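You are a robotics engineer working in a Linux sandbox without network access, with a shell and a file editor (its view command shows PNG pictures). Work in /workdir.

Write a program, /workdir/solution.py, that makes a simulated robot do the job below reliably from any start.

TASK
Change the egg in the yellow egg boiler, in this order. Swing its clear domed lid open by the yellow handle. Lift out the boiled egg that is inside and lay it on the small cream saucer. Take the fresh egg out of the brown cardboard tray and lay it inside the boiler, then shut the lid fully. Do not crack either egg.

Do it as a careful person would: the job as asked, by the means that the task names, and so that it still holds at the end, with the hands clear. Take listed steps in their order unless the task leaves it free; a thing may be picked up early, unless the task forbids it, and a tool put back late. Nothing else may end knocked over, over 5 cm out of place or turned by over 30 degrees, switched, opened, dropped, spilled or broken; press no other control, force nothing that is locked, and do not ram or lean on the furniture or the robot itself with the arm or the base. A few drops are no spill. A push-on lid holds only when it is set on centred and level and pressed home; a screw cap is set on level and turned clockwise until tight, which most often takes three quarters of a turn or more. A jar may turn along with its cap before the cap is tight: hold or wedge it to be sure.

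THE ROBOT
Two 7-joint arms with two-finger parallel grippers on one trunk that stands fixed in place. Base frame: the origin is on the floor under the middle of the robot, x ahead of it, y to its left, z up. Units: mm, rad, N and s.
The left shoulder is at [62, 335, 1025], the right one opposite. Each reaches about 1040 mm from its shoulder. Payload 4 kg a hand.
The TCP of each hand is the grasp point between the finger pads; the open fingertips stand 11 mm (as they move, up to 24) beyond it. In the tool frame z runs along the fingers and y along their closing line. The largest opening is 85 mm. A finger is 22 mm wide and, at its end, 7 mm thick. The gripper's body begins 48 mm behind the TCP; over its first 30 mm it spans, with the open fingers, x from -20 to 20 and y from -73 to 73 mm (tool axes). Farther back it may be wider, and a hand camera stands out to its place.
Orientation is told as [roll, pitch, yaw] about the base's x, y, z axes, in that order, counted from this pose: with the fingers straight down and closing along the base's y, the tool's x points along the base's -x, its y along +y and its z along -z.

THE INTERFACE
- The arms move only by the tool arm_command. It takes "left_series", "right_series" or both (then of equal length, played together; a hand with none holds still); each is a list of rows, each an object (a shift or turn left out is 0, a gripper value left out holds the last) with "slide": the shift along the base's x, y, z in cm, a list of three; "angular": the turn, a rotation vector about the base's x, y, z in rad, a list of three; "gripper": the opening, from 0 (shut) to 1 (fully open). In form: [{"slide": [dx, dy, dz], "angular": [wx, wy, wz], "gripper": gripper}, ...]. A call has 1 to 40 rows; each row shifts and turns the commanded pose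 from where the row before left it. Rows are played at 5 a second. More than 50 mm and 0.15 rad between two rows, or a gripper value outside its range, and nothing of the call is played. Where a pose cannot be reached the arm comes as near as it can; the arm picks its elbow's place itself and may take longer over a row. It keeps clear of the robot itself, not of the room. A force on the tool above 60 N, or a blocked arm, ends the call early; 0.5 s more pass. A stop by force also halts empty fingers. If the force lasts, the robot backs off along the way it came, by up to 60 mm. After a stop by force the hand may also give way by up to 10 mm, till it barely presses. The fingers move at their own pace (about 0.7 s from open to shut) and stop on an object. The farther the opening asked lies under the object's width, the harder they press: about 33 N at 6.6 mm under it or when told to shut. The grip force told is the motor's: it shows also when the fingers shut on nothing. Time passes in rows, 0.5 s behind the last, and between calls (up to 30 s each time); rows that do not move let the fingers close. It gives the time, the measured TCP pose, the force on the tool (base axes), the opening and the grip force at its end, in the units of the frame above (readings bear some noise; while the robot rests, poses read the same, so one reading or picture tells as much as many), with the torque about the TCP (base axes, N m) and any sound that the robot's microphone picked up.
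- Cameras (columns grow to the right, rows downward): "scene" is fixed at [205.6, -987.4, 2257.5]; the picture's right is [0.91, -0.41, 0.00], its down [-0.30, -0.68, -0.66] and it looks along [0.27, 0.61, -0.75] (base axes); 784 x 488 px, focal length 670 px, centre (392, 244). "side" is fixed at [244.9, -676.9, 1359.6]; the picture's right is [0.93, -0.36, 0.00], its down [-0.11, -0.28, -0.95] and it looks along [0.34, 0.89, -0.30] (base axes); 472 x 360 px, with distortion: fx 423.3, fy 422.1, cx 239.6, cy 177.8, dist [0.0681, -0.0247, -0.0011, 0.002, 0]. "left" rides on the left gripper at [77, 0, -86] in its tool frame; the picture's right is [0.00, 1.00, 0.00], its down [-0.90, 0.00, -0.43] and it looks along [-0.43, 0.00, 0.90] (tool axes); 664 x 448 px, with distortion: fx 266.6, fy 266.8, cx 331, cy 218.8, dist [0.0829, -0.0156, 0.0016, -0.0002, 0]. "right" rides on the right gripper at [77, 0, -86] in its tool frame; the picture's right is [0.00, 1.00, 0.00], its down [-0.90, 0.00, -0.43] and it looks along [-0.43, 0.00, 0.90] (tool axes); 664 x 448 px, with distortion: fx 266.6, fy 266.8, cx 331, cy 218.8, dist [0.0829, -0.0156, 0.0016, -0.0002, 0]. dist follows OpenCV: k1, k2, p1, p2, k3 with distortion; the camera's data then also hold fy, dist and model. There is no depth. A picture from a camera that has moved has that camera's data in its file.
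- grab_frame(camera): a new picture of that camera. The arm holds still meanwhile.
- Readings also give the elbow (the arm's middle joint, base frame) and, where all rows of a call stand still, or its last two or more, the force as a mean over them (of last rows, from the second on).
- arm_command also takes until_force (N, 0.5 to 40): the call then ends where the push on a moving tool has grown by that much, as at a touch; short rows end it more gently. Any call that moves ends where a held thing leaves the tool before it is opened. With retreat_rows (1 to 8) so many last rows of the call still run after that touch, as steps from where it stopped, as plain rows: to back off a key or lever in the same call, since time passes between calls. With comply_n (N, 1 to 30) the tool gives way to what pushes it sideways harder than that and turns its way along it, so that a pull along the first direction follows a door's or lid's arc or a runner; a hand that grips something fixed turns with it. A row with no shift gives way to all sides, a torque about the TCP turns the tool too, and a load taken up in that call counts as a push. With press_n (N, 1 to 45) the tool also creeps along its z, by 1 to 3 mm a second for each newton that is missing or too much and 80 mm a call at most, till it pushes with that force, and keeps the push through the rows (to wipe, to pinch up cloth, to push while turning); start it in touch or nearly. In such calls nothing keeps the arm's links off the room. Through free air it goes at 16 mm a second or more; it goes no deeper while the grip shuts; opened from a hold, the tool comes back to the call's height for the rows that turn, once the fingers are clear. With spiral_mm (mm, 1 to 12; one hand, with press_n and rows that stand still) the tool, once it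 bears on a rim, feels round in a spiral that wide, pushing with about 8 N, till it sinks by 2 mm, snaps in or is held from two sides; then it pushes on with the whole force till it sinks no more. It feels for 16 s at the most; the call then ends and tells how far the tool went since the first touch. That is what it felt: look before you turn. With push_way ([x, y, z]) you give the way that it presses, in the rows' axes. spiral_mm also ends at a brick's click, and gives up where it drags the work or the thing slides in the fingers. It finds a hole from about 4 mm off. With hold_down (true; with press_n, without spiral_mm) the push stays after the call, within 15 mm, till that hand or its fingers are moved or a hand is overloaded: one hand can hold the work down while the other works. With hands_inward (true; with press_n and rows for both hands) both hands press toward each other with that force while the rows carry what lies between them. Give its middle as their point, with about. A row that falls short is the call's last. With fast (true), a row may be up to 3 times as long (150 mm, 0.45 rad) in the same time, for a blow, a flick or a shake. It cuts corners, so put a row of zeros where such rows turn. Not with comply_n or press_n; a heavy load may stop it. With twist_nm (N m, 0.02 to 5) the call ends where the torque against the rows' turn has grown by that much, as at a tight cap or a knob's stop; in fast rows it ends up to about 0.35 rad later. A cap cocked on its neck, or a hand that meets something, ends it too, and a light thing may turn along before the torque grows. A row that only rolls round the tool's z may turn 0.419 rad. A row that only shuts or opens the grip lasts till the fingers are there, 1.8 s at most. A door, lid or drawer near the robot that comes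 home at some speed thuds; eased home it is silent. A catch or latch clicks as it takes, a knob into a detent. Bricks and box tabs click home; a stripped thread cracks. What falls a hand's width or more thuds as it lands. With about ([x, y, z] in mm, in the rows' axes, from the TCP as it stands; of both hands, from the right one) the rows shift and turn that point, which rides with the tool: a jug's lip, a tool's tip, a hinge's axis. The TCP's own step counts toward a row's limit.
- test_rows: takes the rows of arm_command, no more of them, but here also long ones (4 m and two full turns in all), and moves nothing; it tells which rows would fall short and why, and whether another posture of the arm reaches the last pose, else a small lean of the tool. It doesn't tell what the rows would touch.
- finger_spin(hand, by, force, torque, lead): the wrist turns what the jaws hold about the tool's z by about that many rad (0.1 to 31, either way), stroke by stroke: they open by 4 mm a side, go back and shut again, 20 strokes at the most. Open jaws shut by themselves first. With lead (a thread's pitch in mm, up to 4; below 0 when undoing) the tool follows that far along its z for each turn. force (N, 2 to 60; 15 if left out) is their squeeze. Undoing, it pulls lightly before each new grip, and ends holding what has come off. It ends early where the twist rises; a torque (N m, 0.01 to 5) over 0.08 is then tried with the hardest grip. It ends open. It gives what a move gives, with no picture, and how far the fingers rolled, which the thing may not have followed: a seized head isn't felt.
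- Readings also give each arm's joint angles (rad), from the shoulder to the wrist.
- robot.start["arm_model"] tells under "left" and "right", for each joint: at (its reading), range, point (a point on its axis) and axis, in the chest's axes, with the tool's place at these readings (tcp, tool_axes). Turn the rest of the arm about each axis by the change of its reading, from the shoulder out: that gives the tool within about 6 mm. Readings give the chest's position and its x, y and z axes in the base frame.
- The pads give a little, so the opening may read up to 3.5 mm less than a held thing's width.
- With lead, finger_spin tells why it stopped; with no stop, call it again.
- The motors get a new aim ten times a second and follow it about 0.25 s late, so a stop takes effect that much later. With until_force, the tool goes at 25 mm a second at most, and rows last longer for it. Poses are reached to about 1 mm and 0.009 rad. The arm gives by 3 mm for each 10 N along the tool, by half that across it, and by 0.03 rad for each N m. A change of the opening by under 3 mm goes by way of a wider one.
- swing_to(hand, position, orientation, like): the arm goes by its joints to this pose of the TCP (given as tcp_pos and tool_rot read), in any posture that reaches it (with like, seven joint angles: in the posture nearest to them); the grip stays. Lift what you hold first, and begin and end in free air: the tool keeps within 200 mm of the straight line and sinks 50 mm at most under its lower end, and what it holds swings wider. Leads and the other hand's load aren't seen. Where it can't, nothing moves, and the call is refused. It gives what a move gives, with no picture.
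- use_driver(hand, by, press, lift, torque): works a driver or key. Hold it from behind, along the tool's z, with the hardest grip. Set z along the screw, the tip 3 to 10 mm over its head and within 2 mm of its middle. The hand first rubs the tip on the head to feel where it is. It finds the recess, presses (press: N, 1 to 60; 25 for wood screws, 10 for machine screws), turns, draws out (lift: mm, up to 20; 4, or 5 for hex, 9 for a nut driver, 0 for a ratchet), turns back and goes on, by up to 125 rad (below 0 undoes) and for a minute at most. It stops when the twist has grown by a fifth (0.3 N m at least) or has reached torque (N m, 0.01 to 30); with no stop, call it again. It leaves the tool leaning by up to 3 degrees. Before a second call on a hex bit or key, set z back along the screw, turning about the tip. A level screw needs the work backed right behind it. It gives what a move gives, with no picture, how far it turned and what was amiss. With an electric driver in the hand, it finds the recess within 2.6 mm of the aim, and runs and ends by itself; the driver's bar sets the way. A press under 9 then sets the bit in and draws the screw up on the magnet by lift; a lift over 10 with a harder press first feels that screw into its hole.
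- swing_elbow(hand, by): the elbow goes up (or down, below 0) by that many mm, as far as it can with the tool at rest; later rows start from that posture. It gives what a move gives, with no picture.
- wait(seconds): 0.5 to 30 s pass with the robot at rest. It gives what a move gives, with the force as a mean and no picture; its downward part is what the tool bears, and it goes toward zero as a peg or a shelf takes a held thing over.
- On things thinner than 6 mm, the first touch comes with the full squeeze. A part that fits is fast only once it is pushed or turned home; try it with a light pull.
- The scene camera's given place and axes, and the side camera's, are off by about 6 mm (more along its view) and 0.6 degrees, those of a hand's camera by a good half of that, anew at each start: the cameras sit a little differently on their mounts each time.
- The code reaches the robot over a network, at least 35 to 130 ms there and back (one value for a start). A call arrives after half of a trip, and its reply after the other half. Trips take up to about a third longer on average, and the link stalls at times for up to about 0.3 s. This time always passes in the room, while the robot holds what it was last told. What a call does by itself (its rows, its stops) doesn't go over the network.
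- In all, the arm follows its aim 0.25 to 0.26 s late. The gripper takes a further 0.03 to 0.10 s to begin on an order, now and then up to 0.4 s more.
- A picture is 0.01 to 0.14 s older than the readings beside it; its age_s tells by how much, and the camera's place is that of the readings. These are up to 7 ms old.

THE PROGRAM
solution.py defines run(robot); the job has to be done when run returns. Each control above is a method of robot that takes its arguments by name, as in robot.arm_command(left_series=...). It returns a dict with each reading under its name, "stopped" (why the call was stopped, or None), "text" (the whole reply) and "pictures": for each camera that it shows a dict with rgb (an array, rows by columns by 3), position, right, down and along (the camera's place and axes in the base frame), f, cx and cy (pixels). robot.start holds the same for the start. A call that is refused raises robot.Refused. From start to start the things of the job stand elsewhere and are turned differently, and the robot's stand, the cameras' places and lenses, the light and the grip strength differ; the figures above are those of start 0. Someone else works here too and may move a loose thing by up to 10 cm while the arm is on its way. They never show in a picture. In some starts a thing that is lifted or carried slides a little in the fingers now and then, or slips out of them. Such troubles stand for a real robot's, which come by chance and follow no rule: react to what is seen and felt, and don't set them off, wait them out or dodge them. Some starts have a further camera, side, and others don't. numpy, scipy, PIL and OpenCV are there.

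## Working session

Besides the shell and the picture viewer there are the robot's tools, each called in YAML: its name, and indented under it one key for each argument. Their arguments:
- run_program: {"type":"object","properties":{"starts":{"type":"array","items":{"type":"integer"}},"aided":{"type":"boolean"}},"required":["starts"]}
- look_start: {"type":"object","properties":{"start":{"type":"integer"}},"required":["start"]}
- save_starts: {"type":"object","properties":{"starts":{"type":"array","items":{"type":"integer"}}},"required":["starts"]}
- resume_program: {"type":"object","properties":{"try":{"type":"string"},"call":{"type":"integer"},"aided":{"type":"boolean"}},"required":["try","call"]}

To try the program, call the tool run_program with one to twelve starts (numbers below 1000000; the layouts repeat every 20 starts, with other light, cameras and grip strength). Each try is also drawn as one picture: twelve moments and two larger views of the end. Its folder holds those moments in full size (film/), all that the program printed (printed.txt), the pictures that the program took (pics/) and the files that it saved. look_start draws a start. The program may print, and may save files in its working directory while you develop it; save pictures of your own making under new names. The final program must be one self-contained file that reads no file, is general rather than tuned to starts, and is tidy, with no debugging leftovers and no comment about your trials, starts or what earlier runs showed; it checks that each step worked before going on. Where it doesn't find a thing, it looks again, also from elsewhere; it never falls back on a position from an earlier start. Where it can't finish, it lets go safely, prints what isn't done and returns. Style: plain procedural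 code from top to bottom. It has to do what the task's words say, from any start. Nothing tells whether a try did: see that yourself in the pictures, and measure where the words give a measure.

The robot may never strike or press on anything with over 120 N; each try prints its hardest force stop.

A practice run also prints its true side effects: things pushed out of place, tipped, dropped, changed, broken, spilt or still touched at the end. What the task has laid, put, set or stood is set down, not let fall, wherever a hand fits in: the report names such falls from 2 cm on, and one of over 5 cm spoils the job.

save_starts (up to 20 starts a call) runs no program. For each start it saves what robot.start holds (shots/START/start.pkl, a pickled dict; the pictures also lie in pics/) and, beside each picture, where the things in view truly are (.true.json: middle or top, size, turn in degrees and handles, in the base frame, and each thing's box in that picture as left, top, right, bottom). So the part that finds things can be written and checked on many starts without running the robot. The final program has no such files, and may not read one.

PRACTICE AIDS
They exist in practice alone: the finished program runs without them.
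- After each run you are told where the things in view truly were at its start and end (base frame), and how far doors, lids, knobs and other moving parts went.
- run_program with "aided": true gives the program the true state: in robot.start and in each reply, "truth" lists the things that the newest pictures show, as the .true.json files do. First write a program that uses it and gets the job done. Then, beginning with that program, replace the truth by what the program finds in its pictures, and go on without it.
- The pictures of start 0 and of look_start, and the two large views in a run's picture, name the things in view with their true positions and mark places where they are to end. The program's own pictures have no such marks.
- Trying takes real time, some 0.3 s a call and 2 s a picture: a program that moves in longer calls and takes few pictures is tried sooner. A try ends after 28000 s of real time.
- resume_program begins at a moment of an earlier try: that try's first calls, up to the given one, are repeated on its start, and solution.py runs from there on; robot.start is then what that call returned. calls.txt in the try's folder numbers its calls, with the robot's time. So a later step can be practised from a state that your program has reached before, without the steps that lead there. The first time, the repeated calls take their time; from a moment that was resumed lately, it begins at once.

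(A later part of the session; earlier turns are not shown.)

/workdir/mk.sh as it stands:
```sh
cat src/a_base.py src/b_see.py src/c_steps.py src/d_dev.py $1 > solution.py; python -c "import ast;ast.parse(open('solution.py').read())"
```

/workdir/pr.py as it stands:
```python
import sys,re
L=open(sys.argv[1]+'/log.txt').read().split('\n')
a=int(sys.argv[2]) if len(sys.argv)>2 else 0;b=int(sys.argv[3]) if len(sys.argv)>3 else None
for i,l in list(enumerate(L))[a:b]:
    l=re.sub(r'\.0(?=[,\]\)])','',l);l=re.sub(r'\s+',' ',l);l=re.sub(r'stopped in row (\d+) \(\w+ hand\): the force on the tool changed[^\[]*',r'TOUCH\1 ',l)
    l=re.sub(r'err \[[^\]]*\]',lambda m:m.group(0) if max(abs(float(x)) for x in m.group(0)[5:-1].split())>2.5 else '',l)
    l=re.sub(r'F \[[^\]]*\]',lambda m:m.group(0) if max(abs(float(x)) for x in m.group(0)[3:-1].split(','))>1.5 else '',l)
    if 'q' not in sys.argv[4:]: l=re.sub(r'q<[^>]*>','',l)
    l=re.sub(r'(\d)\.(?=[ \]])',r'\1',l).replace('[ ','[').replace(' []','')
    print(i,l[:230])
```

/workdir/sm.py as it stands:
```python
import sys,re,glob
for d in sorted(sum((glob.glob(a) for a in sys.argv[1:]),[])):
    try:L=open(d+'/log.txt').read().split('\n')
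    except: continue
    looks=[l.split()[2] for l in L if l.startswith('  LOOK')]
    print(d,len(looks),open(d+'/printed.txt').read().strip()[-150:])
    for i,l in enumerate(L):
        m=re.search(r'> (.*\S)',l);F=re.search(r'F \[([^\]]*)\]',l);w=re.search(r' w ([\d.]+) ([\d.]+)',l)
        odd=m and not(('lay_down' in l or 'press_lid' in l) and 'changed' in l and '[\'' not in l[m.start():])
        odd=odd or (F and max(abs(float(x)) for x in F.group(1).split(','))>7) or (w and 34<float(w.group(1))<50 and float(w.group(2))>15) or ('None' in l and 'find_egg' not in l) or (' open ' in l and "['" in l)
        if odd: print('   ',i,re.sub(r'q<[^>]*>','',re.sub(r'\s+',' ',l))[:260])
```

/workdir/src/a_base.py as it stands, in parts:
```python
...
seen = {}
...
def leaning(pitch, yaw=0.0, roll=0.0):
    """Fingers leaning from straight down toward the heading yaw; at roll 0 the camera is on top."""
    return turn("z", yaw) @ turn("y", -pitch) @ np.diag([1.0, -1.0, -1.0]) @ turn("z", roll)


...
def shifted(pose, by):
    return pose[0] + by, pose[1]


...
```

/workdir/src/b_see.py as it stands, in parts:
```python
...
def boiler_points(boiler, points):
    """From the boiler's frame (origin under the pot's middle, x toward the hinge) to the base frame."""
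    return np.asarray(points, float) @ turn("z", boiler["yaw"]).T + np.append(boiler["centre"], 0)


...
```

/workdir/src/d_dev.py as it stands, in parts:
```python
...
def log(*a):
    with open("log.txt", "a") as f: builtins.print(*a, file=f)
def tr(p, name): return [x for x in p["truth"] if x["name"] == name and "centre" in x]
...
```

run_program:
  starts: [39,40,41,42,43]
  aided: true

```text
start 39: the program ran to its end; ended at 250 s after 123 calls; force stops 0; side effects: none; picture: runs/022_start39/film.png
truly, at the start (base frame, mm): egg boiler lid middle [733.0, -10.0, 1058.0], turned to 22.7 degrees (shut 0.0, open 100.0); egg middle [765.0, -8.0, 984.0], turned 85.0 degrees; saucer top [451.0, 264.0, 905.0], turned -178.0 degrees; egg middle [439.0, -92.0, 924.0], turned -20.0 degrees; egg boiler top [710.0, -10.0, 945.0], turned -90.0 degrees; egg tray middle [470.0, -130.0, 915.0], turned 90.0 degrees; saucer middle [451.0, 264.0, 911.0], turned -178.0 degrees; milk jug middle [479.0, -380.0, 968.0], turned -180.0 degrees; pressure cooker switch middle [563.0, 310.0, 935.0], turned to -0.0 degrees (shut 0.0, open 40.0); pressure cooker lid middle [709.0, 310.0, 1105.0], turned to -0.0 degrees (shut 0.0, open 98.0); egg boiler switch middle [599.0, -10.0, 915.0], turned to -0.0 degrees (shut 0.0, open 40.0); milk frother switch middle [619.0, -272.0, 915.0], turned to -0.0 degrees (shut 0.0, open 40.0); pressure cooker lock middle [740.0, 310.0, 1136.0], turned to 0.0 degrees (shut 0.0, open 90.0); frother jug middle [700.0, -268.0, 1000.0], turned -120.0 degrees
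truly, at the end (base frame, mm): egg boiler lid middle [710.0, -9.0, 1025.0], turned to -0.0 degrees (shut 0.0, open 100.0); egg middle [443.0, 264.0, 924.0], turned -67.0 degrees; saucer top [451.0, 264.0, 905.0], turned -178.0 degrees; egg middle [712.0, -9.0, 981.0], turned -13.0 degrees; egg boiler top [711.0, -9.0, 945.0], turned -90.0 degrees; milk jug middle [479.0, -380.0, 968.0], turned -180.0 degrees; saucer middle [451.0, 264.0, 911.0], turned -178.0 degrees; rice cup middle [470.0, 510.0, 948.0], turned 90.0 degrees; pressure cooker switch middle [563.0, 310.0, 935.0], turned to -0.0 degrees (shut 0.0, open 40.0); egg tray middle [470.0, -130.0, 915.0], turned 90.0 degrees; pressure cooker lid middle [709.0, 310.0, 1105.0], turned to -0.0 degrees (shut 0.0, open 98.0); pressure cooker lock middle [740.0, 310.0, 1136.0], turned to 0.0 degrees (shut 0.0, open 90.0); milk frother switch middle [619.0, -272.0, 915.0], turned to -0.0 degrees (shut 0.0, open 40.0)
truly, parts that move: egg boiler lid turns from 0 (shut) to 100 (open) degrees: 22.7 at the start, -0 to 88.4 on the way, -0 at the end; pressure cooker switch turns from 0 (shut) to 40 (open) degrees: -0 at the start, -0 to -0 on the way, -0 at the end; pressure cooker lid turns from 0 (shut) to 98 (open) degrees: -0 at the start, -0 to -0 on the way, -0 at the end; egg boiler switch turns from 0 (shut) to 40 (open) degrees: -0 at the start, -0 to -0 on the way, -0 at the end; milk frother switch turns from 0 (shut) to 40 (open) degrees: -0 at the start, -0 to -0 on the way, -0 at the end; pressure cooker lock turns from 0 (shut) to 90 (open) degrees: 0 at the start, 0 to 0 on the way, 0 at the end; egg boiler socket switch turns from 0 (shut) to 40 (open) degrees: 40 at the start, 40 to 40 on the way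, 40 at the end; milk frother socket switch turns from 0 (shut) to 40 (open) degrees: 40 at the start, 40 to 40 on the way, 40 at the end
The egg is changed and the lid is shut.

start 40: the program ran to its end; ended at 240 s after 121 calls; force stops 0; side effects: none; picture: runs/022_start40/film.png
truly, at the start (base frame, mm): egg boiler lid middle [733.0, -10.0, 1058.0], turned to 22.7 degrees (shut 0.0, open 100.0); egg middle [765.0, -8.0, 984.0], turned 85.0 degrees; saucer top [462.0, 107.0, 905.0], turned -160.0 degrees; egg middle [439.0, -92.0, 924.0], turned -20.0 degrees; egg boiler top [710.0, -10.0, 945.0], turned -90.0 degrees; saucer middle [462.0, 107.0, 911.0], turned -160.0 degrees; egg tray middle [470.0, -130.0, 915.0], turned 90.0 degrees; milk jug middle [479.0, -380.0, 968.0], turned -180.0 degrees; pressure cooker switch middle [563.0, 310.0, 935.0], turned to -0.0 degrees (shut 0.0, open 40.0); egg boiler switch middle [599.0, -10.0, 915.0], turned to -0.0 degrees (shut 0.0, open 40.0); pressure cooker lid middle [709.0, 310.0, 1105.0], turned to -0.0 degrees (shut 0.0, open 98.0); pressure cooker lock middle [740.0, 310.0, 1136.0], turned to 0.0 degrees (shut 0.0, open 90.0); milk frother switch middle [619.0, -272.0, 915.0], turned to -0.0 degrees (shut 0.0, open 40.0); frother jug middle [700.0, -268.0, 1000.0], turned -120.0 degrees
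truly, at the end (base frame, mm): egg boiler lid middle [710.0, -9.0, 1025.0], turned to -0.0 degrees (shut 0.0, open 100.0); egg middle [455.0, 108.0, 924.0], turned -95.0 degrees; saucer top [462.0, 107.0, 905.0], turned -160.0 degrees; egg middle [711.0, -6.0, 982.0], turned -5.0 degrees; egg boiler top [711.0, -9.0, 945.0], turned -89.0 degrees; milk jug middle [479.0, -380.0, 968.0], turned -180.0 degrees; rice cup middle [470.0, 510.0, 948.0], turned 90.0 degrees; pressure cooker switch middle [563.0, 310.0, 935.0], turned to -0.0 degrees (shut 0.0, open 40.0); pressure cooker lid middle [709.0, 310.0, 1105.0], turned to -0.0 degrees (shut 0.0, open 98.0); egg tray middle [470.0, -130.0, 915.0], turned 90.0 degrees; saucer middle [462.0, 107.0, 911.0], turned -160.0 degrees; pressure cooker lock middle [740.0, 310.0, 1136.0], turned to 0.0 degrees (shut 0.0, open 90.0)
truly, parts that move: egg boiler lid turns from 0 (shut) to 100 (open) degrees: 22.7 at the start, -0 to 89 on the way, -0 at the end; pressure cooker switch turns from 0 (shut) to 40 (open) degrees: -0 at the start, -0 to -0 on the way, -0 at the end; egg boiler switch turns from 0 (shut) to 40 (open) degrees: -0 at the start, -0 to -0 on the way, -0 at the end; pressure cooker lid turns from 0 (shut) to 98 (open) degrees: -0 at the start, -0 to -0 on the way, -0 at the end; pressure cooker lock turns from 0 (shut) to 90 (open) degrees: 0 at the start, 0 to 0 on the way, 0 at the end; milk frother switch turns from 0 (shut) to 40 (open) degrees: -0 at the start, -0 to -0 on the way, -0 at the end; egg boiler socket switch turns from 0 (shut) to 40 (open) degrees: 40 at the start, 40 to 40 on the way, 40 at the end; milk frother socket switch turns from 0 (shut) to 40 (open) degrees: 40 at the start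, 40 to 40 on the way, 40 at the end
The egg is changed and the lid is shut.

start 41: the program ran to its end; ended at 248 s after 120 calls; force stops 0; side effects: none; picture: runs/022_start41/film.png
truly, at the start (base frame, mm): egg boiler lid middle [683.0, -10.0, 1058.0], turned to 22.7 degrees (shut 0.0, open 100.0); egg middle [715.0, -8.0, 984.0], turned 85.0 degrees; saucer top [396.0, 209.0, 905.0], turned 109.0 degrees; egg middle [389.0, -92.0, 924.0], turned -20.0 degrees; egg boiler top [660.0, -10.0, 945.0], turned -90.0 degrees; egg tray middle [420.0, -130.0, 915.0], turned 90.0 degrees; saucer middle [396.0, 209.0, 911.0], turned 109.0 degrees; milk jug middle [429.0, -380.0, 968.0], turned -180.0 degrees; pressure cooker lid middle [659.0, 310.0, 1105.0], turned to -0.0 degrees (shut 0.0, open 98.0); pressure cooker switch middle [513.0, 310.0, 935.0], turned to -0.0 degrees (shut 0.0, open 40.0); egg boiler switch middle [549.0, -10.0, 915.0], turned to -0.0 degrees (shut 0.0, open 40.0); pressure cooker lock middle [690.0, 310.0, 1136.0], turned to 0.0 degrees (shut 0.0, open 90.0); frother jug middle [650.0, -268.0, 1000.0], turned -120.0 degrees; milk frother switch middle [569.0, -272.0, 915.0], turned to -0.0 degrees (shut 0.0, open 40.0); pressure cooker middle [659.0, 310.0, 995.0], turned -90.0 degrees; egg boiler middle [659.0, -10.0, 938.0], turned -90.0 degrees
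truly, at the end (base frame, mm): egg boiler lid middle [660.0, -10.0, 1025.0], turned to -0.0 degrees (shut 0.0, open 100.0); egg middle [389.0, 210.0, 924.0], turned -78.0 degrees; saucer top [396.0, 209.0, 905.0], turned 109.0 degrees; egg middle [661.0, -9.0, 981.0], turned -15.0 degrees; egg boiler top [661.0, -10.0, 945.0], turned -90.0 degrees; milk jug middle [429.0, -380.0, 968.0], turned -180.0 degrees; rice cup middle [420.0, 510.0, 948.0], turned 90.0 degrees; pressure cooker switch middle [513.0, 310.0, 935.0], turned to -0.0 degrees (shut 0.0, open 40.0); saucer middle [396.0, 209.0, 911.0], turned 109.0 degrees; pressure cooker lid middle [659.0, 310.0, 1105.0], turned to -0.0 degrees (shut 0.0, open 98.0); pressure cooker lock middle [690.0, 310.0, 1136.0], turned to 0.0 degrees (shut 0.0, open 90.0); egg tray middle [420.0, -130.0, 915.0], turned 90.0 degrees; milk frother switch middle [569.0, -272.0, 915.0], turned to -0.0 degrees (shut 0.0, open 40.0); frother jug middle [650.0, -268.0, 1000.0], turned -120.0 degrees; pressure cooker middle [659.0, 310.0, 995.0], turned -90.0 degrees; coffee grinder switch middle [639.0, -556.0, 1045.0], turned to -0.0 degrees (shut 0.0, open 40.0)
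truly, parts that move: egg boiler lid turns from 0 (shut) to 100 (open) degrees: 22.7 at the start, -0 to 88.5 on the way, -0 at the end; pressure cooker lid turns from 0 (shut) to 98 (open) degrees: -0 at the start, -0 to -0 on the way, -0 at the end; pressure cooker switch turns from 0 (shut) to 40 (open) degrees: -0 at the start, -0 to -0 on the way, -0 at the end; egg boiler switch turns from 0 (shut) to 40 (open) degrees: -0 at the start, -0 to -0 on the way, -0 at the end; pressure cooker lock turns from 0 (shut) to 90 (open) degrees: 0 at the start, 0 to 0 on the way, 0 at the end; milk frother switch turns from 0 (shut) to 40 (open) degrees: -0 at the start, -0 to -0 on the way, -0 at the end; egg boiler socket switch turns from 0 (shut) to 40 (open) degrees: 40 at the start, 40 to 40 on the way, 40 at the end; milk frother socket switch turns from 0 (shut) to 40 (open) degrees: 40 at the start, 40 to 40 on the way, 40 at the end
The egg is changed and the lid is shut.

start 42: the program ran to its end; ended at 242 s after 120 calls; force stops 0; side effects: none; picture: runs/022_start42/film.png
truly, at the start (base frame, mm): egg boiler lid middle [683.0, 40.0, 1058.0], turned to 22.7 degrees (shut 0.0, open 100.0); egg middle [715.0, 42.0, 984.0], turned 85.0 degrees; saucer top [425.0, 308.0, 905.0], turned -97.0 degrees; egg middle [389.0, -42.0, 924.0], turned -20.0 degrees; egg boiler top [660.0, 40.0, 945.0], turned -90.0 degrees; egg tray middle [420.0, -80.0, 915.0], turned 90.0 degrees; saucer middle [425.0, 308.0, 911.0], turned -97.0 degrees; milk jug middle [429.0, -330.0, 968.0], turned -180.0 degrees; pressure cooker switch middle [513.0, 360.0, 935.0], turned to -0.0 degrees (shut 0.0, open 40.0); frother jug middle [650.0, -218.0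, 1000.0], turned -120.0 degrees; pressure cooker lid middle [659.0, 360.0, 1105.0], turned to -0.0 degrees (shut 0.0, open 98.0); egg boiler switch middle [549.0, 40.0, 915.0], turned to -0.0 degrees (shut 0.0, open 40.0); milk frother switch middle [569.0, -222.0, 915.0], turned to -0.0 degrees (shut 0.0, open 40.0); pressure cooker lock middle [690.0, 360.0, 1136.0], turned to 0.0 degrees (shut 0.0, open 90.0); milk frother middle [651.0, -200.0, 924.0], turned -90.0 degrees; egg boiler middle [659.0, 40.0, 938.0], turned -90.0 degrees
truly, at the end (base frame, mm): egg boiler lid middle [662.0, 41.0, 1025.0], turned to -0.0 degrees (shut 0.0, open 100.0); egg middle [415.0, 313.0, 924.0], turned -37.0 degrees; saucer top [425.0, 308.0, 905.0], turned -97.0 degrees; egg middle [664.0, 42.0, 981.0], turned -14.0 degrees; egg boiler top [663.0, 41.0, 945.0], turned -90.0 degrees; milk jug middle [429.0, -330.0, 968.0], turned -180.0 degrees; saucer middle [425.0, 308.0, 911.0], turned -97.0 degrees; pressure cooker switch middle [513.0, 360.0, 935.0], turned to -0.0 degrees (shut 0.0, open 40.0); pressure cooker lid middle [659.0, 360.0, 1105.0], turned to -0.0 degrees (shut 0.0, open 98.0); rice cup middle [420.0, 560.0, 948.0], turned 90.0 degrees; pressure cooker lock middle [690.0, 360.0, 1136.0], turned to 0.0 degrees (shut 0.0, open 90.0); milk frother switch middle [569.0, -222.0, 915.0], turned to -0.0 degrees (shut 0.0, open 40.0); pressure cooker middle [659.0, 360.0, 995.0], turned -90.0 degrees; egg tray middle [419.0, -80.0, 915.0], turned 90.0 degrees; frother jug middle [650.0, -218.0, 1000.0], turned -120.0 degrees
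truly, parts that move: egg boiler lid turns from 0 (shut) to 100 (open) degrees: 22.7 at the start, -0 to 89.3 on the way, -0 at the end; pressure cooker switch turns from 0 (shut) to 40 (open) degrees: -0 at the start, -0 to -0 on the way, -0 at the end; pressure cooker lid turns from 0 (shut) to 98 (open) degrees: -0 at the start, -0 to -0 on the way, -0 at the end; egg boiler switch turns from 0 (shut) to 40 (open) degrees: -0 at the start, -0 to -0 on the way, -0 at the end; milk frother switch turns from 0 (shut) to 40 (open) degrees: -0 at the start, -0 to -0 on the way, -0 at the end; pressure cooker lock turns from 0 (shut) to 90 (open) degrees: 0 at the start, 0 to 0 on the way, 0 at the end; egg boiler socket switch turns from 0 (shut) to 40 (open) degrees: 40 at the start, 40 to 40 on the way, 40 at the end; milk frother socket switch turns from 0 (shut) to 40 (open) degrees: 40 at the start, 40 to 40 on the way, 40 at the end
The egg is changed and the lid is shut.

start 43: the program ran to its end; ended at 233 s after 117 calls; force stops 0; side effects: none; picture: runs/022_start43/film.png
truly, at the start (base frame, mm): egg boiler lid middle [683.0, 40.0, 1058.0], turned to 22.7 degrees (shut 0.0, open 100.0); egg middle [715.0, 42.0, 984.0], turned 85.0 degrees; saucer top [467.0, 125.0, 905.0], turned 168.0 degrees; egg middle [389.0, -42.0, 924.0], turned -20.0 degrees; egg boiler top [660.0, 40.0, 945.0], turned -90.0 degrees; egg tray middle [420.0, -80.0, 915.0], turned 90.0 degrees; saucer middle [467.0, 125.0, 911.0], turned 168.0 degrees; milk jug middle [429.0, -330.0, 968.0], turned -180.0 degrees; frother jug middle [650.0, -218.0, 1000.0], turned -120.0 degrees; pressure cooker switch middle [513.0, 360.0, 935.0], turned to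 -0.0 degrees (shut 0.0, open 40.0); pressure cooker lid middle [659.0, 360.0, 1105.0], turned to -0.0 degrees (shut 0.0, open 98.0); milk frother switch middle [569.0, -222.0, 915.0], turned to -0.0 degrees (shut 0.0, open 40.0); egg boiler switch middle [549.0, 40.0, 915.0], turned to -0.0 degrees (shut 0.0, open 40.0); pressure cooker lock middle [690.0, 360.0, 1136.0], turned to 0.0 degrees (shut 0.0, open 90.0); milk frother middle [651.0, -200.0, 924.0], turned -90.0 degrees; egg boiler middle [659.0, 40.0, 938.0], turned -90.0 degrees
truly, at the end (base frame, mm): egg boiler lid middle [661.0, 40.0, 1025.0], turned to -0.0 degrees (shut 0.0, open 100.0); egg middle [462.0, 129.0, 924.0], turned -101.0 degrees; saucer top [467.0, 125.0, 905.0], turned 168.0 degrees; egg middle [662.0, 42.0, 981.0], turned -11.0 degrees; egg boiler top [662.0, 40.0, 945.0], turned -90.0 degrees; milk jug middle [429.0, -330.0, 968.0], turned -180.0 degrees; pressure cooker switch middle [513.0, 360.0, 935.0], turned to -0.0 degrees (shut 0.0, open 40.0); pressure cooker lid middle [659.0, 360.0, 1105.0], turned to -0.0 degrees (shut 0.0, open 98.0); rice cup middle [420.0, 560.0, 948.0], turned 90.0 degrees; pressure cooker lock middle [690.0, 360.0, 1136.0], turned to 0.0 degrees (shut 0.0, open 90.0); saucer middle [467.0, 125.0, 911.0], turned 168.0 degrees; milk frother switch middle [569.0, -222.0, 915.0], turned to -0.0 degrees (shut 0.0, open 40.0); egg tray middle [420.0, -80.0, 915.0], turned 90.0 degrees; pressure cooker middle [659.0, 360.0, 995.0], turned -90.0 degrees; frother jug middle [650.0, -218.0, 1000.0], turned -120.0 degrees
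truly, parts that move: egg boiler lid turns from 0 (shut) to 100 (open) degrees: 22.7 at the start, -0 to 89.2 on the way, -0 at the end; pressure cooker switch turns from 0 (shut) to 40 (open) degrees: -0 at the start, -0 to -0 on the way, -0 at the end; pressure cooker lid turns from 0 (shut) to 98 (open) degrees: -0 at the start, -0 to -0 on the way, -0 at the end; milk frother switch turns from 0 (shut) to 40 (open) degrees: -0 at the start, -0 to -0 on the way, -0 at the end; egg boiler switch turns from 0 (shut) to 40 (open) degrees: -0 at the start, -0 to -0 on the way, -0 at the end; pressure cooker lock turns from 0 (shut) to 90 (open) degrees: 0 at the start, 0 to 0 on the way, 0 at the end; egg boiler socket switch turns from 0 (shut) to 40 (open) degrees: 40 at the start, 40 to 40 on the way, 40 at the end; milk frother socket switch turns from 0 (shut) to 40 (open) degrees: 40 at the start, 40 to 40 on the way, 40 at the end
The egg is changed and the lid is shut.
```

```bash
cd /workdir; python sm.py 'runs/022*'; for d in runs/022*; do echo $d; grep -c thud $d/log.txt; grep -h "FAULT\|SHIFTS" $d/log.txt | tr '\n' ';'; echo; done; python pr.py runs/022_start39 60 125 | grep -v " open "
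```

```text
runs/022_start39 28 The egg is changed and the lid is shut.
    65  find_saucer None [0.32]
runs/022_start40 27 The egg is changed and the lid is shut.
    156 r swing_from_side t214 [ 686. -39. 1070.] err [0.8 1.2 0.3] F [0.2, 0.2, -0.3] w 18.5 0.1  ['heard: thud']
runs/022_start41 27 The egg is changed and the lid is shut.
runs/022_start42 27 The egg is changed and the lid is shut.
runs/022_start43 26 The egg is changed and the lid is shut.
runs/022_start39
0
SHIFTS 3;FAULT shift ('find_pot', 'open_lid') [ 70. -70.];FAULT shift ('find_saucer', 'move_boiled_egg') [  0. 100.];FAULT boiler [   0. -100.];FAULT egg [70. 70.];
runs/022_start40
1
SHIFTS 1;FAULT shift ('find_pot', 'open_lid') [-70.  70.];FAULT shift ('find_saucer', 'move_boiled_egg') [-70.  70.];FAULT boiler [  0. 100.];FAULT egg [-70. -70.];
runs/022_start41
0
SHIFTS 1;FAULT shift ('find_pot', 'open_lid') [-70.  70.];FAULT shift ('find_saucer', 'move_boiled_egg') [-70.  70.];FAULT boiler [  0. 100.];FAULT egg [-70. -70.];
runs/022_start42
0
SHIFTS 1;FAULT shift ('find_pot', 'open_lid') [-70.  70.];FAULT shift ('find_saucer', 'move_boiled_egg') [-70.  70.];FAULT boiler [  0. 100.];FAULT egg [-70. -70.];
runs/022_start43
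0
SHIFTS 0;FAULT shift ('find_pot', 'open_lid') [70. 70.];FAULT shift ('find_saucer', 'move_boiled_egg') [-100.    0.];FAULT boiler [100.   0.];FAULT egg [-35.  35.];
61 l pick_from_rack t82 [746 -8 1025]   w 43.0 7.6  
62 l pick_from_rack t84 [603 -7 1029]   w 43.0 8.3  
63 l lay_on_saucer t88 [456 365 978]   w 43.0 7.0  
64  LOOK 10 lay_on_saucer [(88.3, 711, -10)] [[461, 370, 968], [439, -92, 924]] [[451, 264]]
65  find_saucer None [0.32]
66 l lay_on_saucer t90 [432 368 1026]   w 43.0 7.8  
67  LOOK 11 lay_on_saucer [(88.3, 711, -10)] [[433, 369, 1013], [439, -92, 924]] [[451, 264]]
68  find_saucer [448.9 263.8] [0.59]
69 l lay_on_saucer t93 [452 265 978]   w 43.0 7.6  
70  LOOK 12 lay_on_saucer [(88.3, 711, -10)] [[457, 269, 968], [439, -92, 924]] [[451, 264]] [[470, -130]]
71  find_saucer [449.1 263.5] [0.7]
72 l lay_down t95 [450 266 958]   w 43.0 7.8  
73 l lay_down t98 [451 265 938] err [0.3 -0.4 7.4]  w 43.0 8.0  TOUCH13 
76 l lay_down t102 [451 266 984]   w 58.3 0.1  
77 l withdraw t105 [452 266 1120]   w 58.3 0.2  
78 l park t109 [320 340 1229]   w 85.3 0.0  
79 l parked t112 [320 340 1229]  
80 l move_boiled_egg t115 [402 161 1128]   w 85.3 0.1  
81  LOOK 13 move_boiled_egg [(88.3, 711, -10)] [[443, 264, 924], [439, -92, 924]] [[451, 264]] [[470, -130]]
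82  find_saucer [452.6 265 ] [0.84]
83  find_egg [444.6 265.2 923.4] [8.6 5.1 -0.1] [1, 1]
84 l park t117 [317 340 1232] err [-3.2 -0.2 1.5]  w 85.3 0.1  
85 l parked t117 [317 340 1232]  
86 r view_boiler t121 [594 -9 1165]   w 85.5 0.1  
87  LOOK 14 view_boiler [(88.3, 711, -10)] [[443, 264, 924], [439, -92, 924]] [[451, 264]] [[470, -130]]
88  find_pot [711.3 -10.5] [0.68, 1]
89  fit_boiler [711.3 -10.5] -0.7 93.6 [1, 0.95]
90  find_egg None
91 r move_fresh_egg t123 [399 -157 1132] err [-0.8 2.6 1.5]  w 85.5 0.0  
92  LOOK 15 move_fresh_egg [(88.3, 711, -10)] [[443, 264, 924], [439, -92, 924]] [[451, 264]] [[470, -130]]
93  find_tray [469 -129.5] 90.0 [0.88]
94  find_egg [437.9 -94.4 923.5] [0.3 10 0.1] [0.96, 1]
95 FAULT boiler [0 -100]
96 FAULT egg [70 70]
97 r pick_from_above t127 [510 -24 1002]   w 60.4 0.2  
98  LOOK 16 pick_from_above [(88.3, 711, -10)] [[443, 264, 924], [439, -92, 924]] [[451, 264]] [[470, -130]]
99  find_egg None
100 r withdraw t129 [510 -25 1119]   w 60.4 0.0  
101 r park t133 [320 -338 1229]   w 85.3 0.1  
102 r parked t133 [320 -338 1229]  
103 r view_boiler t136 [596 -108 1164]   w 85.3 0.0  
104  LOOK 17 view_boiler [(88.3, 711, -10)] [[443, 264, 924], [439, -92, 924]] [[451, 264]] [[470, -130]]
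105  find_pot [711.6 -9.7] [0.57, 0.77]
106  fit_boiler [711.7 -9.8] 0.3 94.3 [0.92, 0.75]
107  find_egg None
108 r move_fresh_egg t138 [399 -161 1131]   w 85.3 0.1  
109  LOOK 18 move_fresh_egg [(88.3, 711, -10)] [[443, 264, 924], [439, -92, 924]] [[451, 264]] [[470, -130]]
110  find_tray [468.9 -130.9] 90.0 [0.88]
111  find_egg [438.2 -94.3 923.5] [0.7 10 0.1] [0.96, 1]
112 r pick_from_above t142 [439 -95 1001]   w 60.6 0.1  
113  LOOK 19 pick_from_above [(88.3, 711, -10)] [[443, 264, 924], [439, -92, 924]] [[451, 264]] [[470, -130]]
114  find_egg [439.2 -95.3 923.5] [0.9 10 -0.1] [0.98, 1]
115  find_tray [469.6 -128.6] 90.0 [0.74]
116 r grip_egg t145 [464 -97 980]   w 60.6 0.0  
117 r grip_egg t147 [450 -97 945]   w 60.6 0.1  
122 r draw_from_wall t155 [478 -126 946]  F [-0.1, 0.1, 2.1] w 40.8 8.3  
124 r draw_from_wall t158 [489 -128 977]   w 56.2 0.1  
```

```bash
cd /workdir; cat >> src/e_fault.py <<'E'
_lor = lay_on_rack
def lay_on_rack(robot):
    L = SHIFTS.get("rack", [])
    if L: d = np.array(L.pop(0), float); log("FAULT boiler", d); seen["boiler"]["centre"] = seen["boiler"]["centre"] + d
    return _lor(robot)
E
cat > tmp/f.py <<'E'
def at(dx, dy, z, axes): return boiler_points(seen["boiler"], [dx, dy, z]), axes
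_run = run
def run(robot):
    global SHIFTS, DROPS
    k = int(round(tr(robot.start, "saucer")[0]["centre"][0] + tr(robot.start, "saucer")[0]["centre"][1])) % 2
    if k:
        DROPS = {("lay_on_saucer", 1): lambda p: [at(-150, 70, 1030, leaning(20, 0, 60)), at(-150, 70, 945, leaning(0, 0, 60))],
         ("pick_from_above", 2): lambda p: p,
         ("lay_on_rack", 1): lambda p: [at(-140, -90, 1000, leaning(0, 0, -40)), at(-140, -90, 945, leaning(0, 0, -40))]}
        SHIFTS = {"rack": [(0, 0), (-100, 0)]}
    else:
        DROPS = {("pick_from_rack", 1): lambda p: [shifted(p[0], [10, 0, -12])], ("lay_down", 1): lambda p: p, ("pick_from_above", 1): lambda p: p, ("lay_down", 2): lambda p: p}
        SHIFTS = {"rack": [(-50, -85)]}
    log("SHIFTS", k)
    _run(robot)
E
cat src/e_fault.py tmp/f.py > tmp/ff.py; sh mk.sh tmp/ff.py
```

```text
(no output)
```

run_program:
  starts: [33,34,44,47]
  aided: true

```text
start 33: the program ran to its end; ended at 336 s after 176 calls; force stops 0; side effects: none; picture: runs/023_start33/film.png
truly, at the start (base frame, mm): egg boiler lid middle [683.0, -60.0, 1058.0], turned to 22.7 degrees (shut 0.0, open 100.0); egg middle [715.0, -59.0, 984.0], turned 85.0 degrees; saucer top [425.0, 212.0, 905.0], turned 81.0 degrees; egg middle [389.0, -143.0, 924.0], turned -20.0 degrees; egg boiler top [660.0, -60.0, 945.0], turned -90.0 degrees; egg tray middle [420.0, -180.0, 915.0], turned 90.0 degrees; saucer middle [425.0, 212.0, 911.0], turned 81.0 degrees; pressure cooker lid middle [659.0, 260.0, 1105.0], turned to -0.0 degrees (shut 0.0, open 98.0); pressure cooker switch middle [513.0, 260.0, 935.0], turned to -0.0 degrees (shut 0.0, open 40.0); pressure cooker lock middle [690.0, 260.0, 1136.0], turned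 to 0.0 degrees (shut 0.0, open 90.0); milk jug middle [429.0, -430.0, 968.0], turned -180.0 degrees; egg boiler switch middle [549.0, -60.0, 915.0], turned to -0.0 degrees (shut 0.0, open 40.0); milk frother switch middle [569.0, -322.0, 915.0], turned to -0.0 degrees (shut 0.0, open 40.0); pressure cooker middle [659.0, 260.0, 995.0], turned -90.0 degrees; frother jug middle [650.0, -318.0, 1000.0], turned -120.0 degrees
truly, at the end (base frame, mm): egg boiler lid middle [661.0, -59.0, 1025.0], turned to -0.0 degrees (shut 0.0, open 100.0); egg middle [445.0, 218.0, 924.0], turned -93.0 degrees; saucer top [425.0, 212.0, 905.0], turned 81.0 degrees; egg middle [662.0, -59.0, 981.0], turned -8.0 degrees; egg boiler top [662.0, -59.0, 945.0], turned -89.0 degrees; milk jug middle [429.0, -430.0, 968.0], turned -180.0 degrees; rice cup middle [420.0, 460.0, 948.0], turned 90.0 degrees; saucer middle [425.0, 212.0, 911.0], turned 81.0 degrees; pressure cooker switch middle [513.0, 260.0, 935.0], turned to -0.0 degrees (shut 0.0, open 40.0); egg tray middle [420.0, -180.0, 915.0], turned 90.0 degrees; pressure cooker lid middle [659.0, 260.0, 1105.0], turned to -0.0 degrees (shut 0.0, open 98.0); pressure cooker lock middle [690.0, 260.0, 1136.0], turned to 0.0 degrees (shut 0.0, open 90.0); milk frother switch middle [569.0, -322.0, 915.0], turned to -0.0 degrees (shut 0.0, open 40.0); frother jug middle [650.0, -318.0, 1000.0], turned -120.0 degrees; pressure cooker middle [659.0, 260.0, 995.0], turned -90.0 degrees
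truly, parts that move: egg boiler lid turns from 0 (shut) to 100 (open) degrees: 22.7 at the start, -0 to 89.3 on the way, -0 at the end; pressure cooker lid turns from 0 (shut) to 98 (open) degrees: -0 at the start, -0 to -0 on the way, -0 at the end; pressure cooker switch turns from 0 (shut) to 40 (open) degrees: -0 at the start, -0 to -0 on the way, -0 at the end; pressure cooker lock turns from 0 (shut) to 90 (open) degrees: 0 at the start, 0 to 0 on the way, 0 at the end; egg boiler switch turns from 0 (shut) to 40 (open) degrees: -0 at the start, -0 to -0 on the way, -0 at the end; milk frother switch turns from 0 (shut) to 40 (open) degrees: -0 at the start, -0 to -0 on the way, -0 at the end; egg boiler socket switch turns from 0 (shut) to 40 (open) degrees: 40 at the start, 40 to 40 on the way, 40 at the end; milk frother socket switch turns from 0 (shut) to 40 (open) degrees: 40 at the start, 40 to 40 on the way, 40 at the end
The egg is changed and the lid is shut.

start 34: the program ran to its end; ended at 348 s after 178 calls; force stops 0; side effects: none; picture: runs/023_start34/film.png
truly, at the start (base frame, mm): egg boiler lid middle [733.0, -10.0, 1058.0], turned to 22.7 degrees (shut 0.0, open 100.0); egg middle [765.0, -9.0, 984.0], turned 85.0 degrees; saucer top [434.0, 193.0, 905.0], turned 6.0 degrees; egg middle [439.0, -93.0, 924.0], turned -20.0 degrees; egg boiler top [710.0, -10.0, 945.0], turned -90.0 degrees; saucer middle [434.0, 193.0, 911.0], turned 6.0 degrees; egg tray middle [470.0, -130.0, 915.0], turned 90.0 degrees; milk jug middle [479.0, -380.0, 968.0], turned -180.0 degrees; pressure cooker switch middle [563.0, 310.0, 935.0], turned to -0.0 degrees (shut 0.0, open 40.0); pressure cooker lid middle [709.0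, 310.0, 1105.0], turned to -0.0 degrees (shut 0.0, open 98.0); egg boiler switch middle [599.0, -10.0, 915.0], turned to -0.0 degrees (shut 0.0, open 40.0); milk frother switch middle [619.0, -272.0, 915.0], turned to -0.0 degrees (shut 0.0, open 40.0); pressure cooker lock middle [740.0, 310.0, 1136.0], turned to 0.0 degrees (shut 0.0, open 90.0); frother jug middle [700.0, -268.0, 1000.0], turned -120.0 degrees
truly, at the end (base frame, mm): egg boiler lid middle [711.0, -9.0, 1025.0], turned to -0.0 degrees (shut 0.0, open 100.0); egg middle [455.0, 199.0, 924.0], turned -90.0 degrees; saucer top [434.0, 193.0, 905.0], turned 6.0 degrees; egg middle [712.0, -8.0, 981.0], turned -6.0 degrees; egg boiler top [712.0, -9.0, 945.0], turned -89.0 degrees; milk jug middle [479.0, -380.0, 968.0], turned -180.0 degrees; rice cup middle [470.0, 510.0, 948.0], turned 90.0 degrees; saucer middle [434.0, 193.0, 911.0], turned 6.0 degrees; pressure cooker switch middle [563.0, 310.0, 935.0], turned to -0.0 degrees (shut 0.0, open 40.0); pressure cooker lid middle [709.0, 310.0, 1105.0], turned to -0.0 degrees (shut 0.0, open 98.0); egg tray middle [470.0, -130.0, 915.0], turned 90.0 degrees; pressure cooker lock middle [740.0, 310.0, 1136.0], turned to 0.0 degrees (shut 0.0, open 90.0); milk frother switch middle [619.0, -272.0, 915.0], turned to -0.0 degrees (shut 0.0, open 40.0)
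truly, parts that move: egg boiler lid turns from 0 (shut) to 100 (open) degrees: 22.7 at the start, -0 to 88.3 on the way, -0 at the end; pressure cooker switch turns from 0 (shut) to 40 (open) degrees: -0 at the start, -0 to -0 on the way, -0 at the end; pressure cooker lid turns from 0 (shut) to 98 (open) degrees: -0 at the start, -0 to -0 on the way, -0 at the end; egg boiler switch turns from 0 (shut) to 40 (open) degrees: -0 at the start, -0 to -0 on the way, -0 at the end; milk frother switch turns from 0 (shut) to 40 (open) degrees: -0 at the start, -0 to -0 on the way, -0 at the end; pressure cooker lock turns from 0 (shut) to 90 (open) degrees: 0 at the start, 0 to 0 on the way, 0 at the end; egg boiler socket switch turns from 0 (shut) to 40 (open) degrees: 40 at the start, 40 to 40 on the way, 40 at the end; milk frother socket switch turns from 0 (shut) to 40 (open) degrees: 40 at the start, 40 to 40 on the way, 40 at the end
The egg is changed and the lid is shut.

start 44: the program ran to its end; ended at 167 s after 89 calls; force stops 0; side effects: egg broken; spilled 6 ml or g; something was spilt; picture: runs/023_start44/film.png
truly, at the start (base frame, mm): egg boiler lid middle [683.0, -10.0, 1058.0], turned to 22.7 degrees (shut 0.0, open 100.0); egg middle [715.0, -8.0, 984.0], turned 85.0 degrees; saucer top [408.0, 222.0, 905.0], turned -155.0 degrees; egg middle [389.0, -92.0, 924.0], turned -20.0 degrees; egg boiler top [660.0, -10.0, 945.0], turned -90.0 degrees; egg tray middle [420.0, -130.0, 915.0], turned 90.0 degrees; saucer middle [408.0, 222.0, 911.0], turned -155.0 degrees; egg boiler switch middle [549.0, -10.0, 915.0], turned to -0.0 degrees (shut 0.0, open 40.0); pressure cooker lid middle [659.0, 310.0, 1105.0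], turned to -0.0 degrees (shut 0.0, open 98.0); milk jug middle [429.0, -380.0, 968.0], turned -180.0 degrees; pressure cooker lock middle [690.0, 310.0, 1136.0], turned to 0.0 degrees (shut 0.0, open 90.0); pressure cooker switch middle [513.0, 310.0, 935.0], turned to -0.0 degrees (shut 0.0, open 40.0); frother jug middle [650.0, -268.0, 1000.0], turned -120.0 degrees; milk frother switch middle [569.0, -272.0, 915.0], turned to -0.0 degrees (shut 0.0, open 40.0); egg boiler middle [659.0, -10.0, 938.0], turned -90.0 degrees; milk frother middle [651.0, -250.0, 924.0], turned -90.0 degrees
truly, at the end (base frame, mm): egg boiler lid middle [798.0, -8.0, 1076.0], turned to 89.1 degrees (shut 0.0, open 100.0); egg middle [-10070.0, -2150.0, -59981.0], turned -109.0 degrees; saucer top [408.0, 222.0, 905.0], turned -155.0 degrees; egg middle [389.0, -92.0, 924.0], turned -20.0 degrees; egg boiler top [661.0, -10.0, 945.0], turned -89.0 degrees; milk jug middle [429.0, -380.0, 968.0], turned -180.0 degrees; egg tray middle [420.0, -130.0, 915.0], turned 90.0 degrees; egg boiler switch middle [550.0, -11.0, 915.0], turned to -0.0 degrees (shut 0.0, open 40.0); saucer middle [408.0, 222.0, 911.0], turned -155.0 degrees
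truly, parts that move: egg boiler lid turns from 0 (shut) to 100 (open) degrees: 22.7 at the start, 22.7 to 89.1 on the way, 89.1 at the end; egg boiler switch turns from 0 (shut) to 40 (open) degrees: -0 at the start, -0 to -0 on the way, -0 at the end; pressure cooker lid turns from 0 (shut) to 98 (open) degrees: -0 at the start, -0 to -0 on the way, -0 at the end; pressure cooker lock turns from 0 (shut) to 90 (open) degrees: 0 at the start, 0 to 0 on the way, 0 at the end; pressure cooker switch turns from 0 (shut) to 40 (open) degrees: -0 at the start, -0 to -0 on the way, -0 at the end; milk frother switch turns from 0 (shut) to 40 (open) degrees: -0 at the start, -0 to -0 on the way, -0 at the end; egg boiler socket switch turns from 0 (shut) to 40 (open) degrees: 40 at the start, 40 to 40 on the way, 40 at the end; milk frother socket switch turns from 0 (shut) to 40 (open) degrees: 40 at the start, 40 to 40 on the way, 40 at the end
Stopped: the egg was not found. Not done: lay the boiled egg on the saucer; lay the fresh egg in the boiler; shut the lid.

start 47: the program ran to its end; ended at 346 s after 180 calls; force stops 0; side effects: none; picture: runs/023_start47/film.png
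truly, at the start (base frame, mm): egg boiler lid middle [683.0, 40.0, 1058.0], turned to 22.7 degrees (shut 0.0, open 100.0); egg middle [715.0, 42.0, 984.0], turned 85.0 degrees; saucer top [431.0, 108.0, 905.0], turned -167.0 degrees; egg middle [389.0, -42.0, 924.0], turned -20.0 degrees; egg boiler top [660.0, 40.0, 945.0], turned -90.0 degrees; egg tray middle [420.0, -80.0, 915.0], turned 90.0 degrees; saucer middle [431.0, 108.0, 911.0], turned -167.0 degrees; milk jug middle [429.0, -330.0, 968.0], turned -180.0 degrees; frother jug middle [650.0, -218.0, 1000.0], turned -120.0 degrees; milk frother switch middle [569.0, -222.0, 915.0], turned to -0.0 degrees (shut 0.0, open 40.0); pressure cooker lid middle [659.0, 360.0, 1105.0], turned to -0.0 degrees (shut 0.0, open 98.0); pressure cooker switch middle [513.0, 360.0, 935.0], turned to -0.0 degrees (shut 0.0, open 40.0); egg boiler switch middle [549.0, 40.0, 915.0], turned to -0.0 degrees (shut 0.0, open 40.0); milk frother middle [651.0, -200.0, 924.0], turned -90.0 degrees
truly, at the end (base frame, mm): egg boiler lid middle [660.0, 41.0, 1025.0], turned to -0.0 degrees (shut 0.0, open 100.0); egg middle [444.0, 110.0, 924.0], turned -101.0 degrees; saucer top [422.0, 109.0, 905.0], turned -168.0 degrees; egg middle [661.0, 43.0, 981.0], turned -12.0 degrees; egg boiler top [661.0, 41.0, 945.0], turned -89.0 degrees; milk jug middle [429.0, -330.0, 968.0], turned -180.0 degrees; pressure cooker switch middle [513.0, 360.0, 935.0], turned to -0.0 degrees (shut 0.0, open 40.0); pressure cooker lid middle [659.0, 360.0, 1105.0], turned to -0.0 degrees (shut 0.0, open 98.0); rice cup middle [420.0, 560.0, 948.0], turned 90.0 degrees; saucer middle [422.0, 109.0, 911.0], turned -168.0 degrees; milk frother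 switch middle [569.0, -222.0, 915.0], turned to -0.0 degrees (shut 0.0, open 40.0); pressure cooker middle [659.0, 360.0, 995.0], turned -90.0 degrees; egg tray middle [420.0, -80.0, 915.0], turned 90.0 degrees; frother jug middle [650.0, -218.0, 1000.0], turned -120.0 degrees
truly, parts that move: egg boiler lid turns from 0 (shut) to 100 (open) degrees: 22.7 at the start, -0 to 88.7 on the way, -0 at the end; milk frother switch turns from 0 (shut) to 40 (open) degrees: -0 at the start, -0 to -0 on the way, -0 at the end; pressure cooker lid turns from 0 (shut) to 98 (open) degrees: -0 at the start, -0 to -0 on the way, -0 at the end; pressure cooker switch turns from 0 (shut) to 40 (open) degrees: -0 at the start, -0 to -0 on the way, -0 at the end; egg boiler switch turns from 0 (shut) to 40 (open) degrees: -0 at the start, -0 to -0 on the way, -0 at the end; egg boiler socket switch turns from 0 (shut) to 40 (open) degrees: 40 at the start, 40 to 40 on the way, 40 at the end; milk frother socket switch turns from 0 (shut) to 40 (open) degrees: 40 at the start, 40 to 40 on the way, 40 at the end; pressure cooker lock turns from 0 (shut) to 90 (open) degrees: 0 at the start, 0 to 0 on the way, 0 at the end
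The egg is changed and the lid is shut.
```

```bash
cd /workdir; python sm.py 'runs/023*' | cut -c1-200; python pr.py runs/023_start44 46 100
```

```text
runs/023_start33 36 The egg is changed and the lid is shut.
runs/023_start34 35 The egg is changed and the lid is shut.
runs/023_start44 21 Stopped: the egg was not found. Not done: lay the boiled egg on the saucer; lay the fresh egg in the boiler; shut the lid.
    91 l open 70.0 F [-0.4, -1.3, -0.8] w 70.3 0.0 ['heard: crash']
runs/023_start47 36 The egg is changed and the lid is shut.
    239 r press_lid t337 [ 631. 41. 1099.] err [-0.6 1. 7.2] F [-0.2, 0.5, 0.5] w 0.1 17.0  stopped in row 23 (right hand): the force on the tool changed by as much as was asked; the commanded pose no
46 l view_boiler t66 [549 -15 1167] err [2.6 -4.2 2.2]  w 85.3 0.1  
47  LOOK 8 view_boiler [(88.9, 661, -8)] [[716, -8, 984], [389, -92, 924]] [[408, 222]] [[420, -130]]
48  find_pot [662 -9.1] [0.65, 0.93]
49  fit_boiler [662.1 -9.1] 0.3 90.2 [1, 0.93]
50  find_egg [715.9 -8.1 982 ] [2.9 -2 -9.3] [0.96, 1]
51 l pick_from_rack t69 [656 -10 1024]   w 63.3 0.1  
52  LOOK 9 pick_from_rack [(88.9, 661, -8)] [[716, -8, 984], [389, -92, 924]] [[420, -130]]
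53  find_egg [716.4 -8.2 982 ] [3.4 -1.1 -9.3] [0.95, 1]
54 l grip_egg t71 [672 -7 1010]   w 63.3 0.0  
55 l grip_egg t73 [705 -7 990]   w 63.3 0.1  
56 l open 46.7  w 47.2 0.0 
57 l open 43.6  w 43.3 0.8 
58 l open 40.5  w 42.9 4.7 
59 l pick_from_rack t79 [705 -7 1012]   w 42.9 5.1  
60 FAULT drop ('pick_from_rack', 1)
61 l open 70.0  w 70.5 0.2 
62 l open 39.0  w 39.5 0.1 
63 l withdraw t89 [534 -8 1120]   w 39.7 0.0  
64 l park t93 [320 340 1229]   w 85.1 0.1  
65 l parked t96 [320 340 1229]  
66 l move_boiled_egg t99 [400 159 1131]   w 85.1 0.0  
67  LOOK 10 move_boiled_egg [(89, 661, -8)] [[713, -16, 983], [389, -92, 924]] [[408, 222]] [[420, -130]]
68  find_saucer [409.2 223 ] [0.82]
69  find_egg None
70 l view_boiler t101 [548 -9 1164]   w 85.1 0.1  
71  LOOK 11 view_boiler [(89, 661, -8)] [[713, -16, 983], [389, -92, 924]] [[408, 222]] [[420, -130]]
72  find_pot [662.3 -9.3] [0.66, 0.93]
73  fit_boiler [662.3 -9.3] 0.5 90.6 [1, 0.93]
74  find_egg [715 -15.4 982 ] [2.8 -5 -8.2] [0.96, 1]
75 l pick_from_rack t104 [652 -14 1022]   w 66.1 0.1  
76  LOOK 12 pick_from_rack [(89, 661, -8)] [[713, -16, 983], [389, -92, 924]] [[420, -130]]
77  find_egg [714.6 -16.2 981.9] [2.7 -4.9 -8.3] [0.95, 1]
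78 l grip_egg t106 [671 -18 1012]   w 66.1 0.1  
79 l grip_egg t108 [704 -17 990]   w 66.1 0.0  
80 l open 49.9  w 50.2 0.0 
81 l open 46.8  w 47.1 0.3 
82 l open 43.7  w 44.8 4.3 
83 l open 42.3  w 44.8 6.6 
84 l pick_from_rack t116 [695 -16 1024]   w 44.8 6.9  
85 l pick_from_rack t118 [551 -9 1032]   w 44.8 6.9  
86 l lay_on_saucer t123 [410 222 975]   w 44.8 7.5  
87  LOOK 13 lay_on_saucer [(89.1, 661, -8)] [[416, 226, 966], [389, -92, 924]] [[408, 222]] [[420, -130]]
88  find_saucer [406.8 221.6] [0.68]
89 l lay_down t124 [412 225 959]   w 44.8 7.2  
90 FAULT drop ('lay_down', 1)
91 l open 70.0  w 70.3 0.0 ['heard: crash']
92 l open 39.0  w 39.7 0.0 
93 l lay_down t133 [412 224 1055]   w 39.7 0.1  
94 l withdraw t136 [411 225 1120]   w 39.7 0.1  
95 l park t140 [321 340 1230]   w 85.1 0.0  
96 l parked t144 [321 340 1230]  
97 l move_boiled_egg t146 [399 160 1130]   w 85.1 0.2  
98  LOOK 14 move_boiled_egg [(89.1, 661, -8)] [[-10070, -2150, -59981], [389, -92, 924]] [[408, 222]] [[420, -130]]
99  find_saucer [409.8 222.3] [0.78]
```

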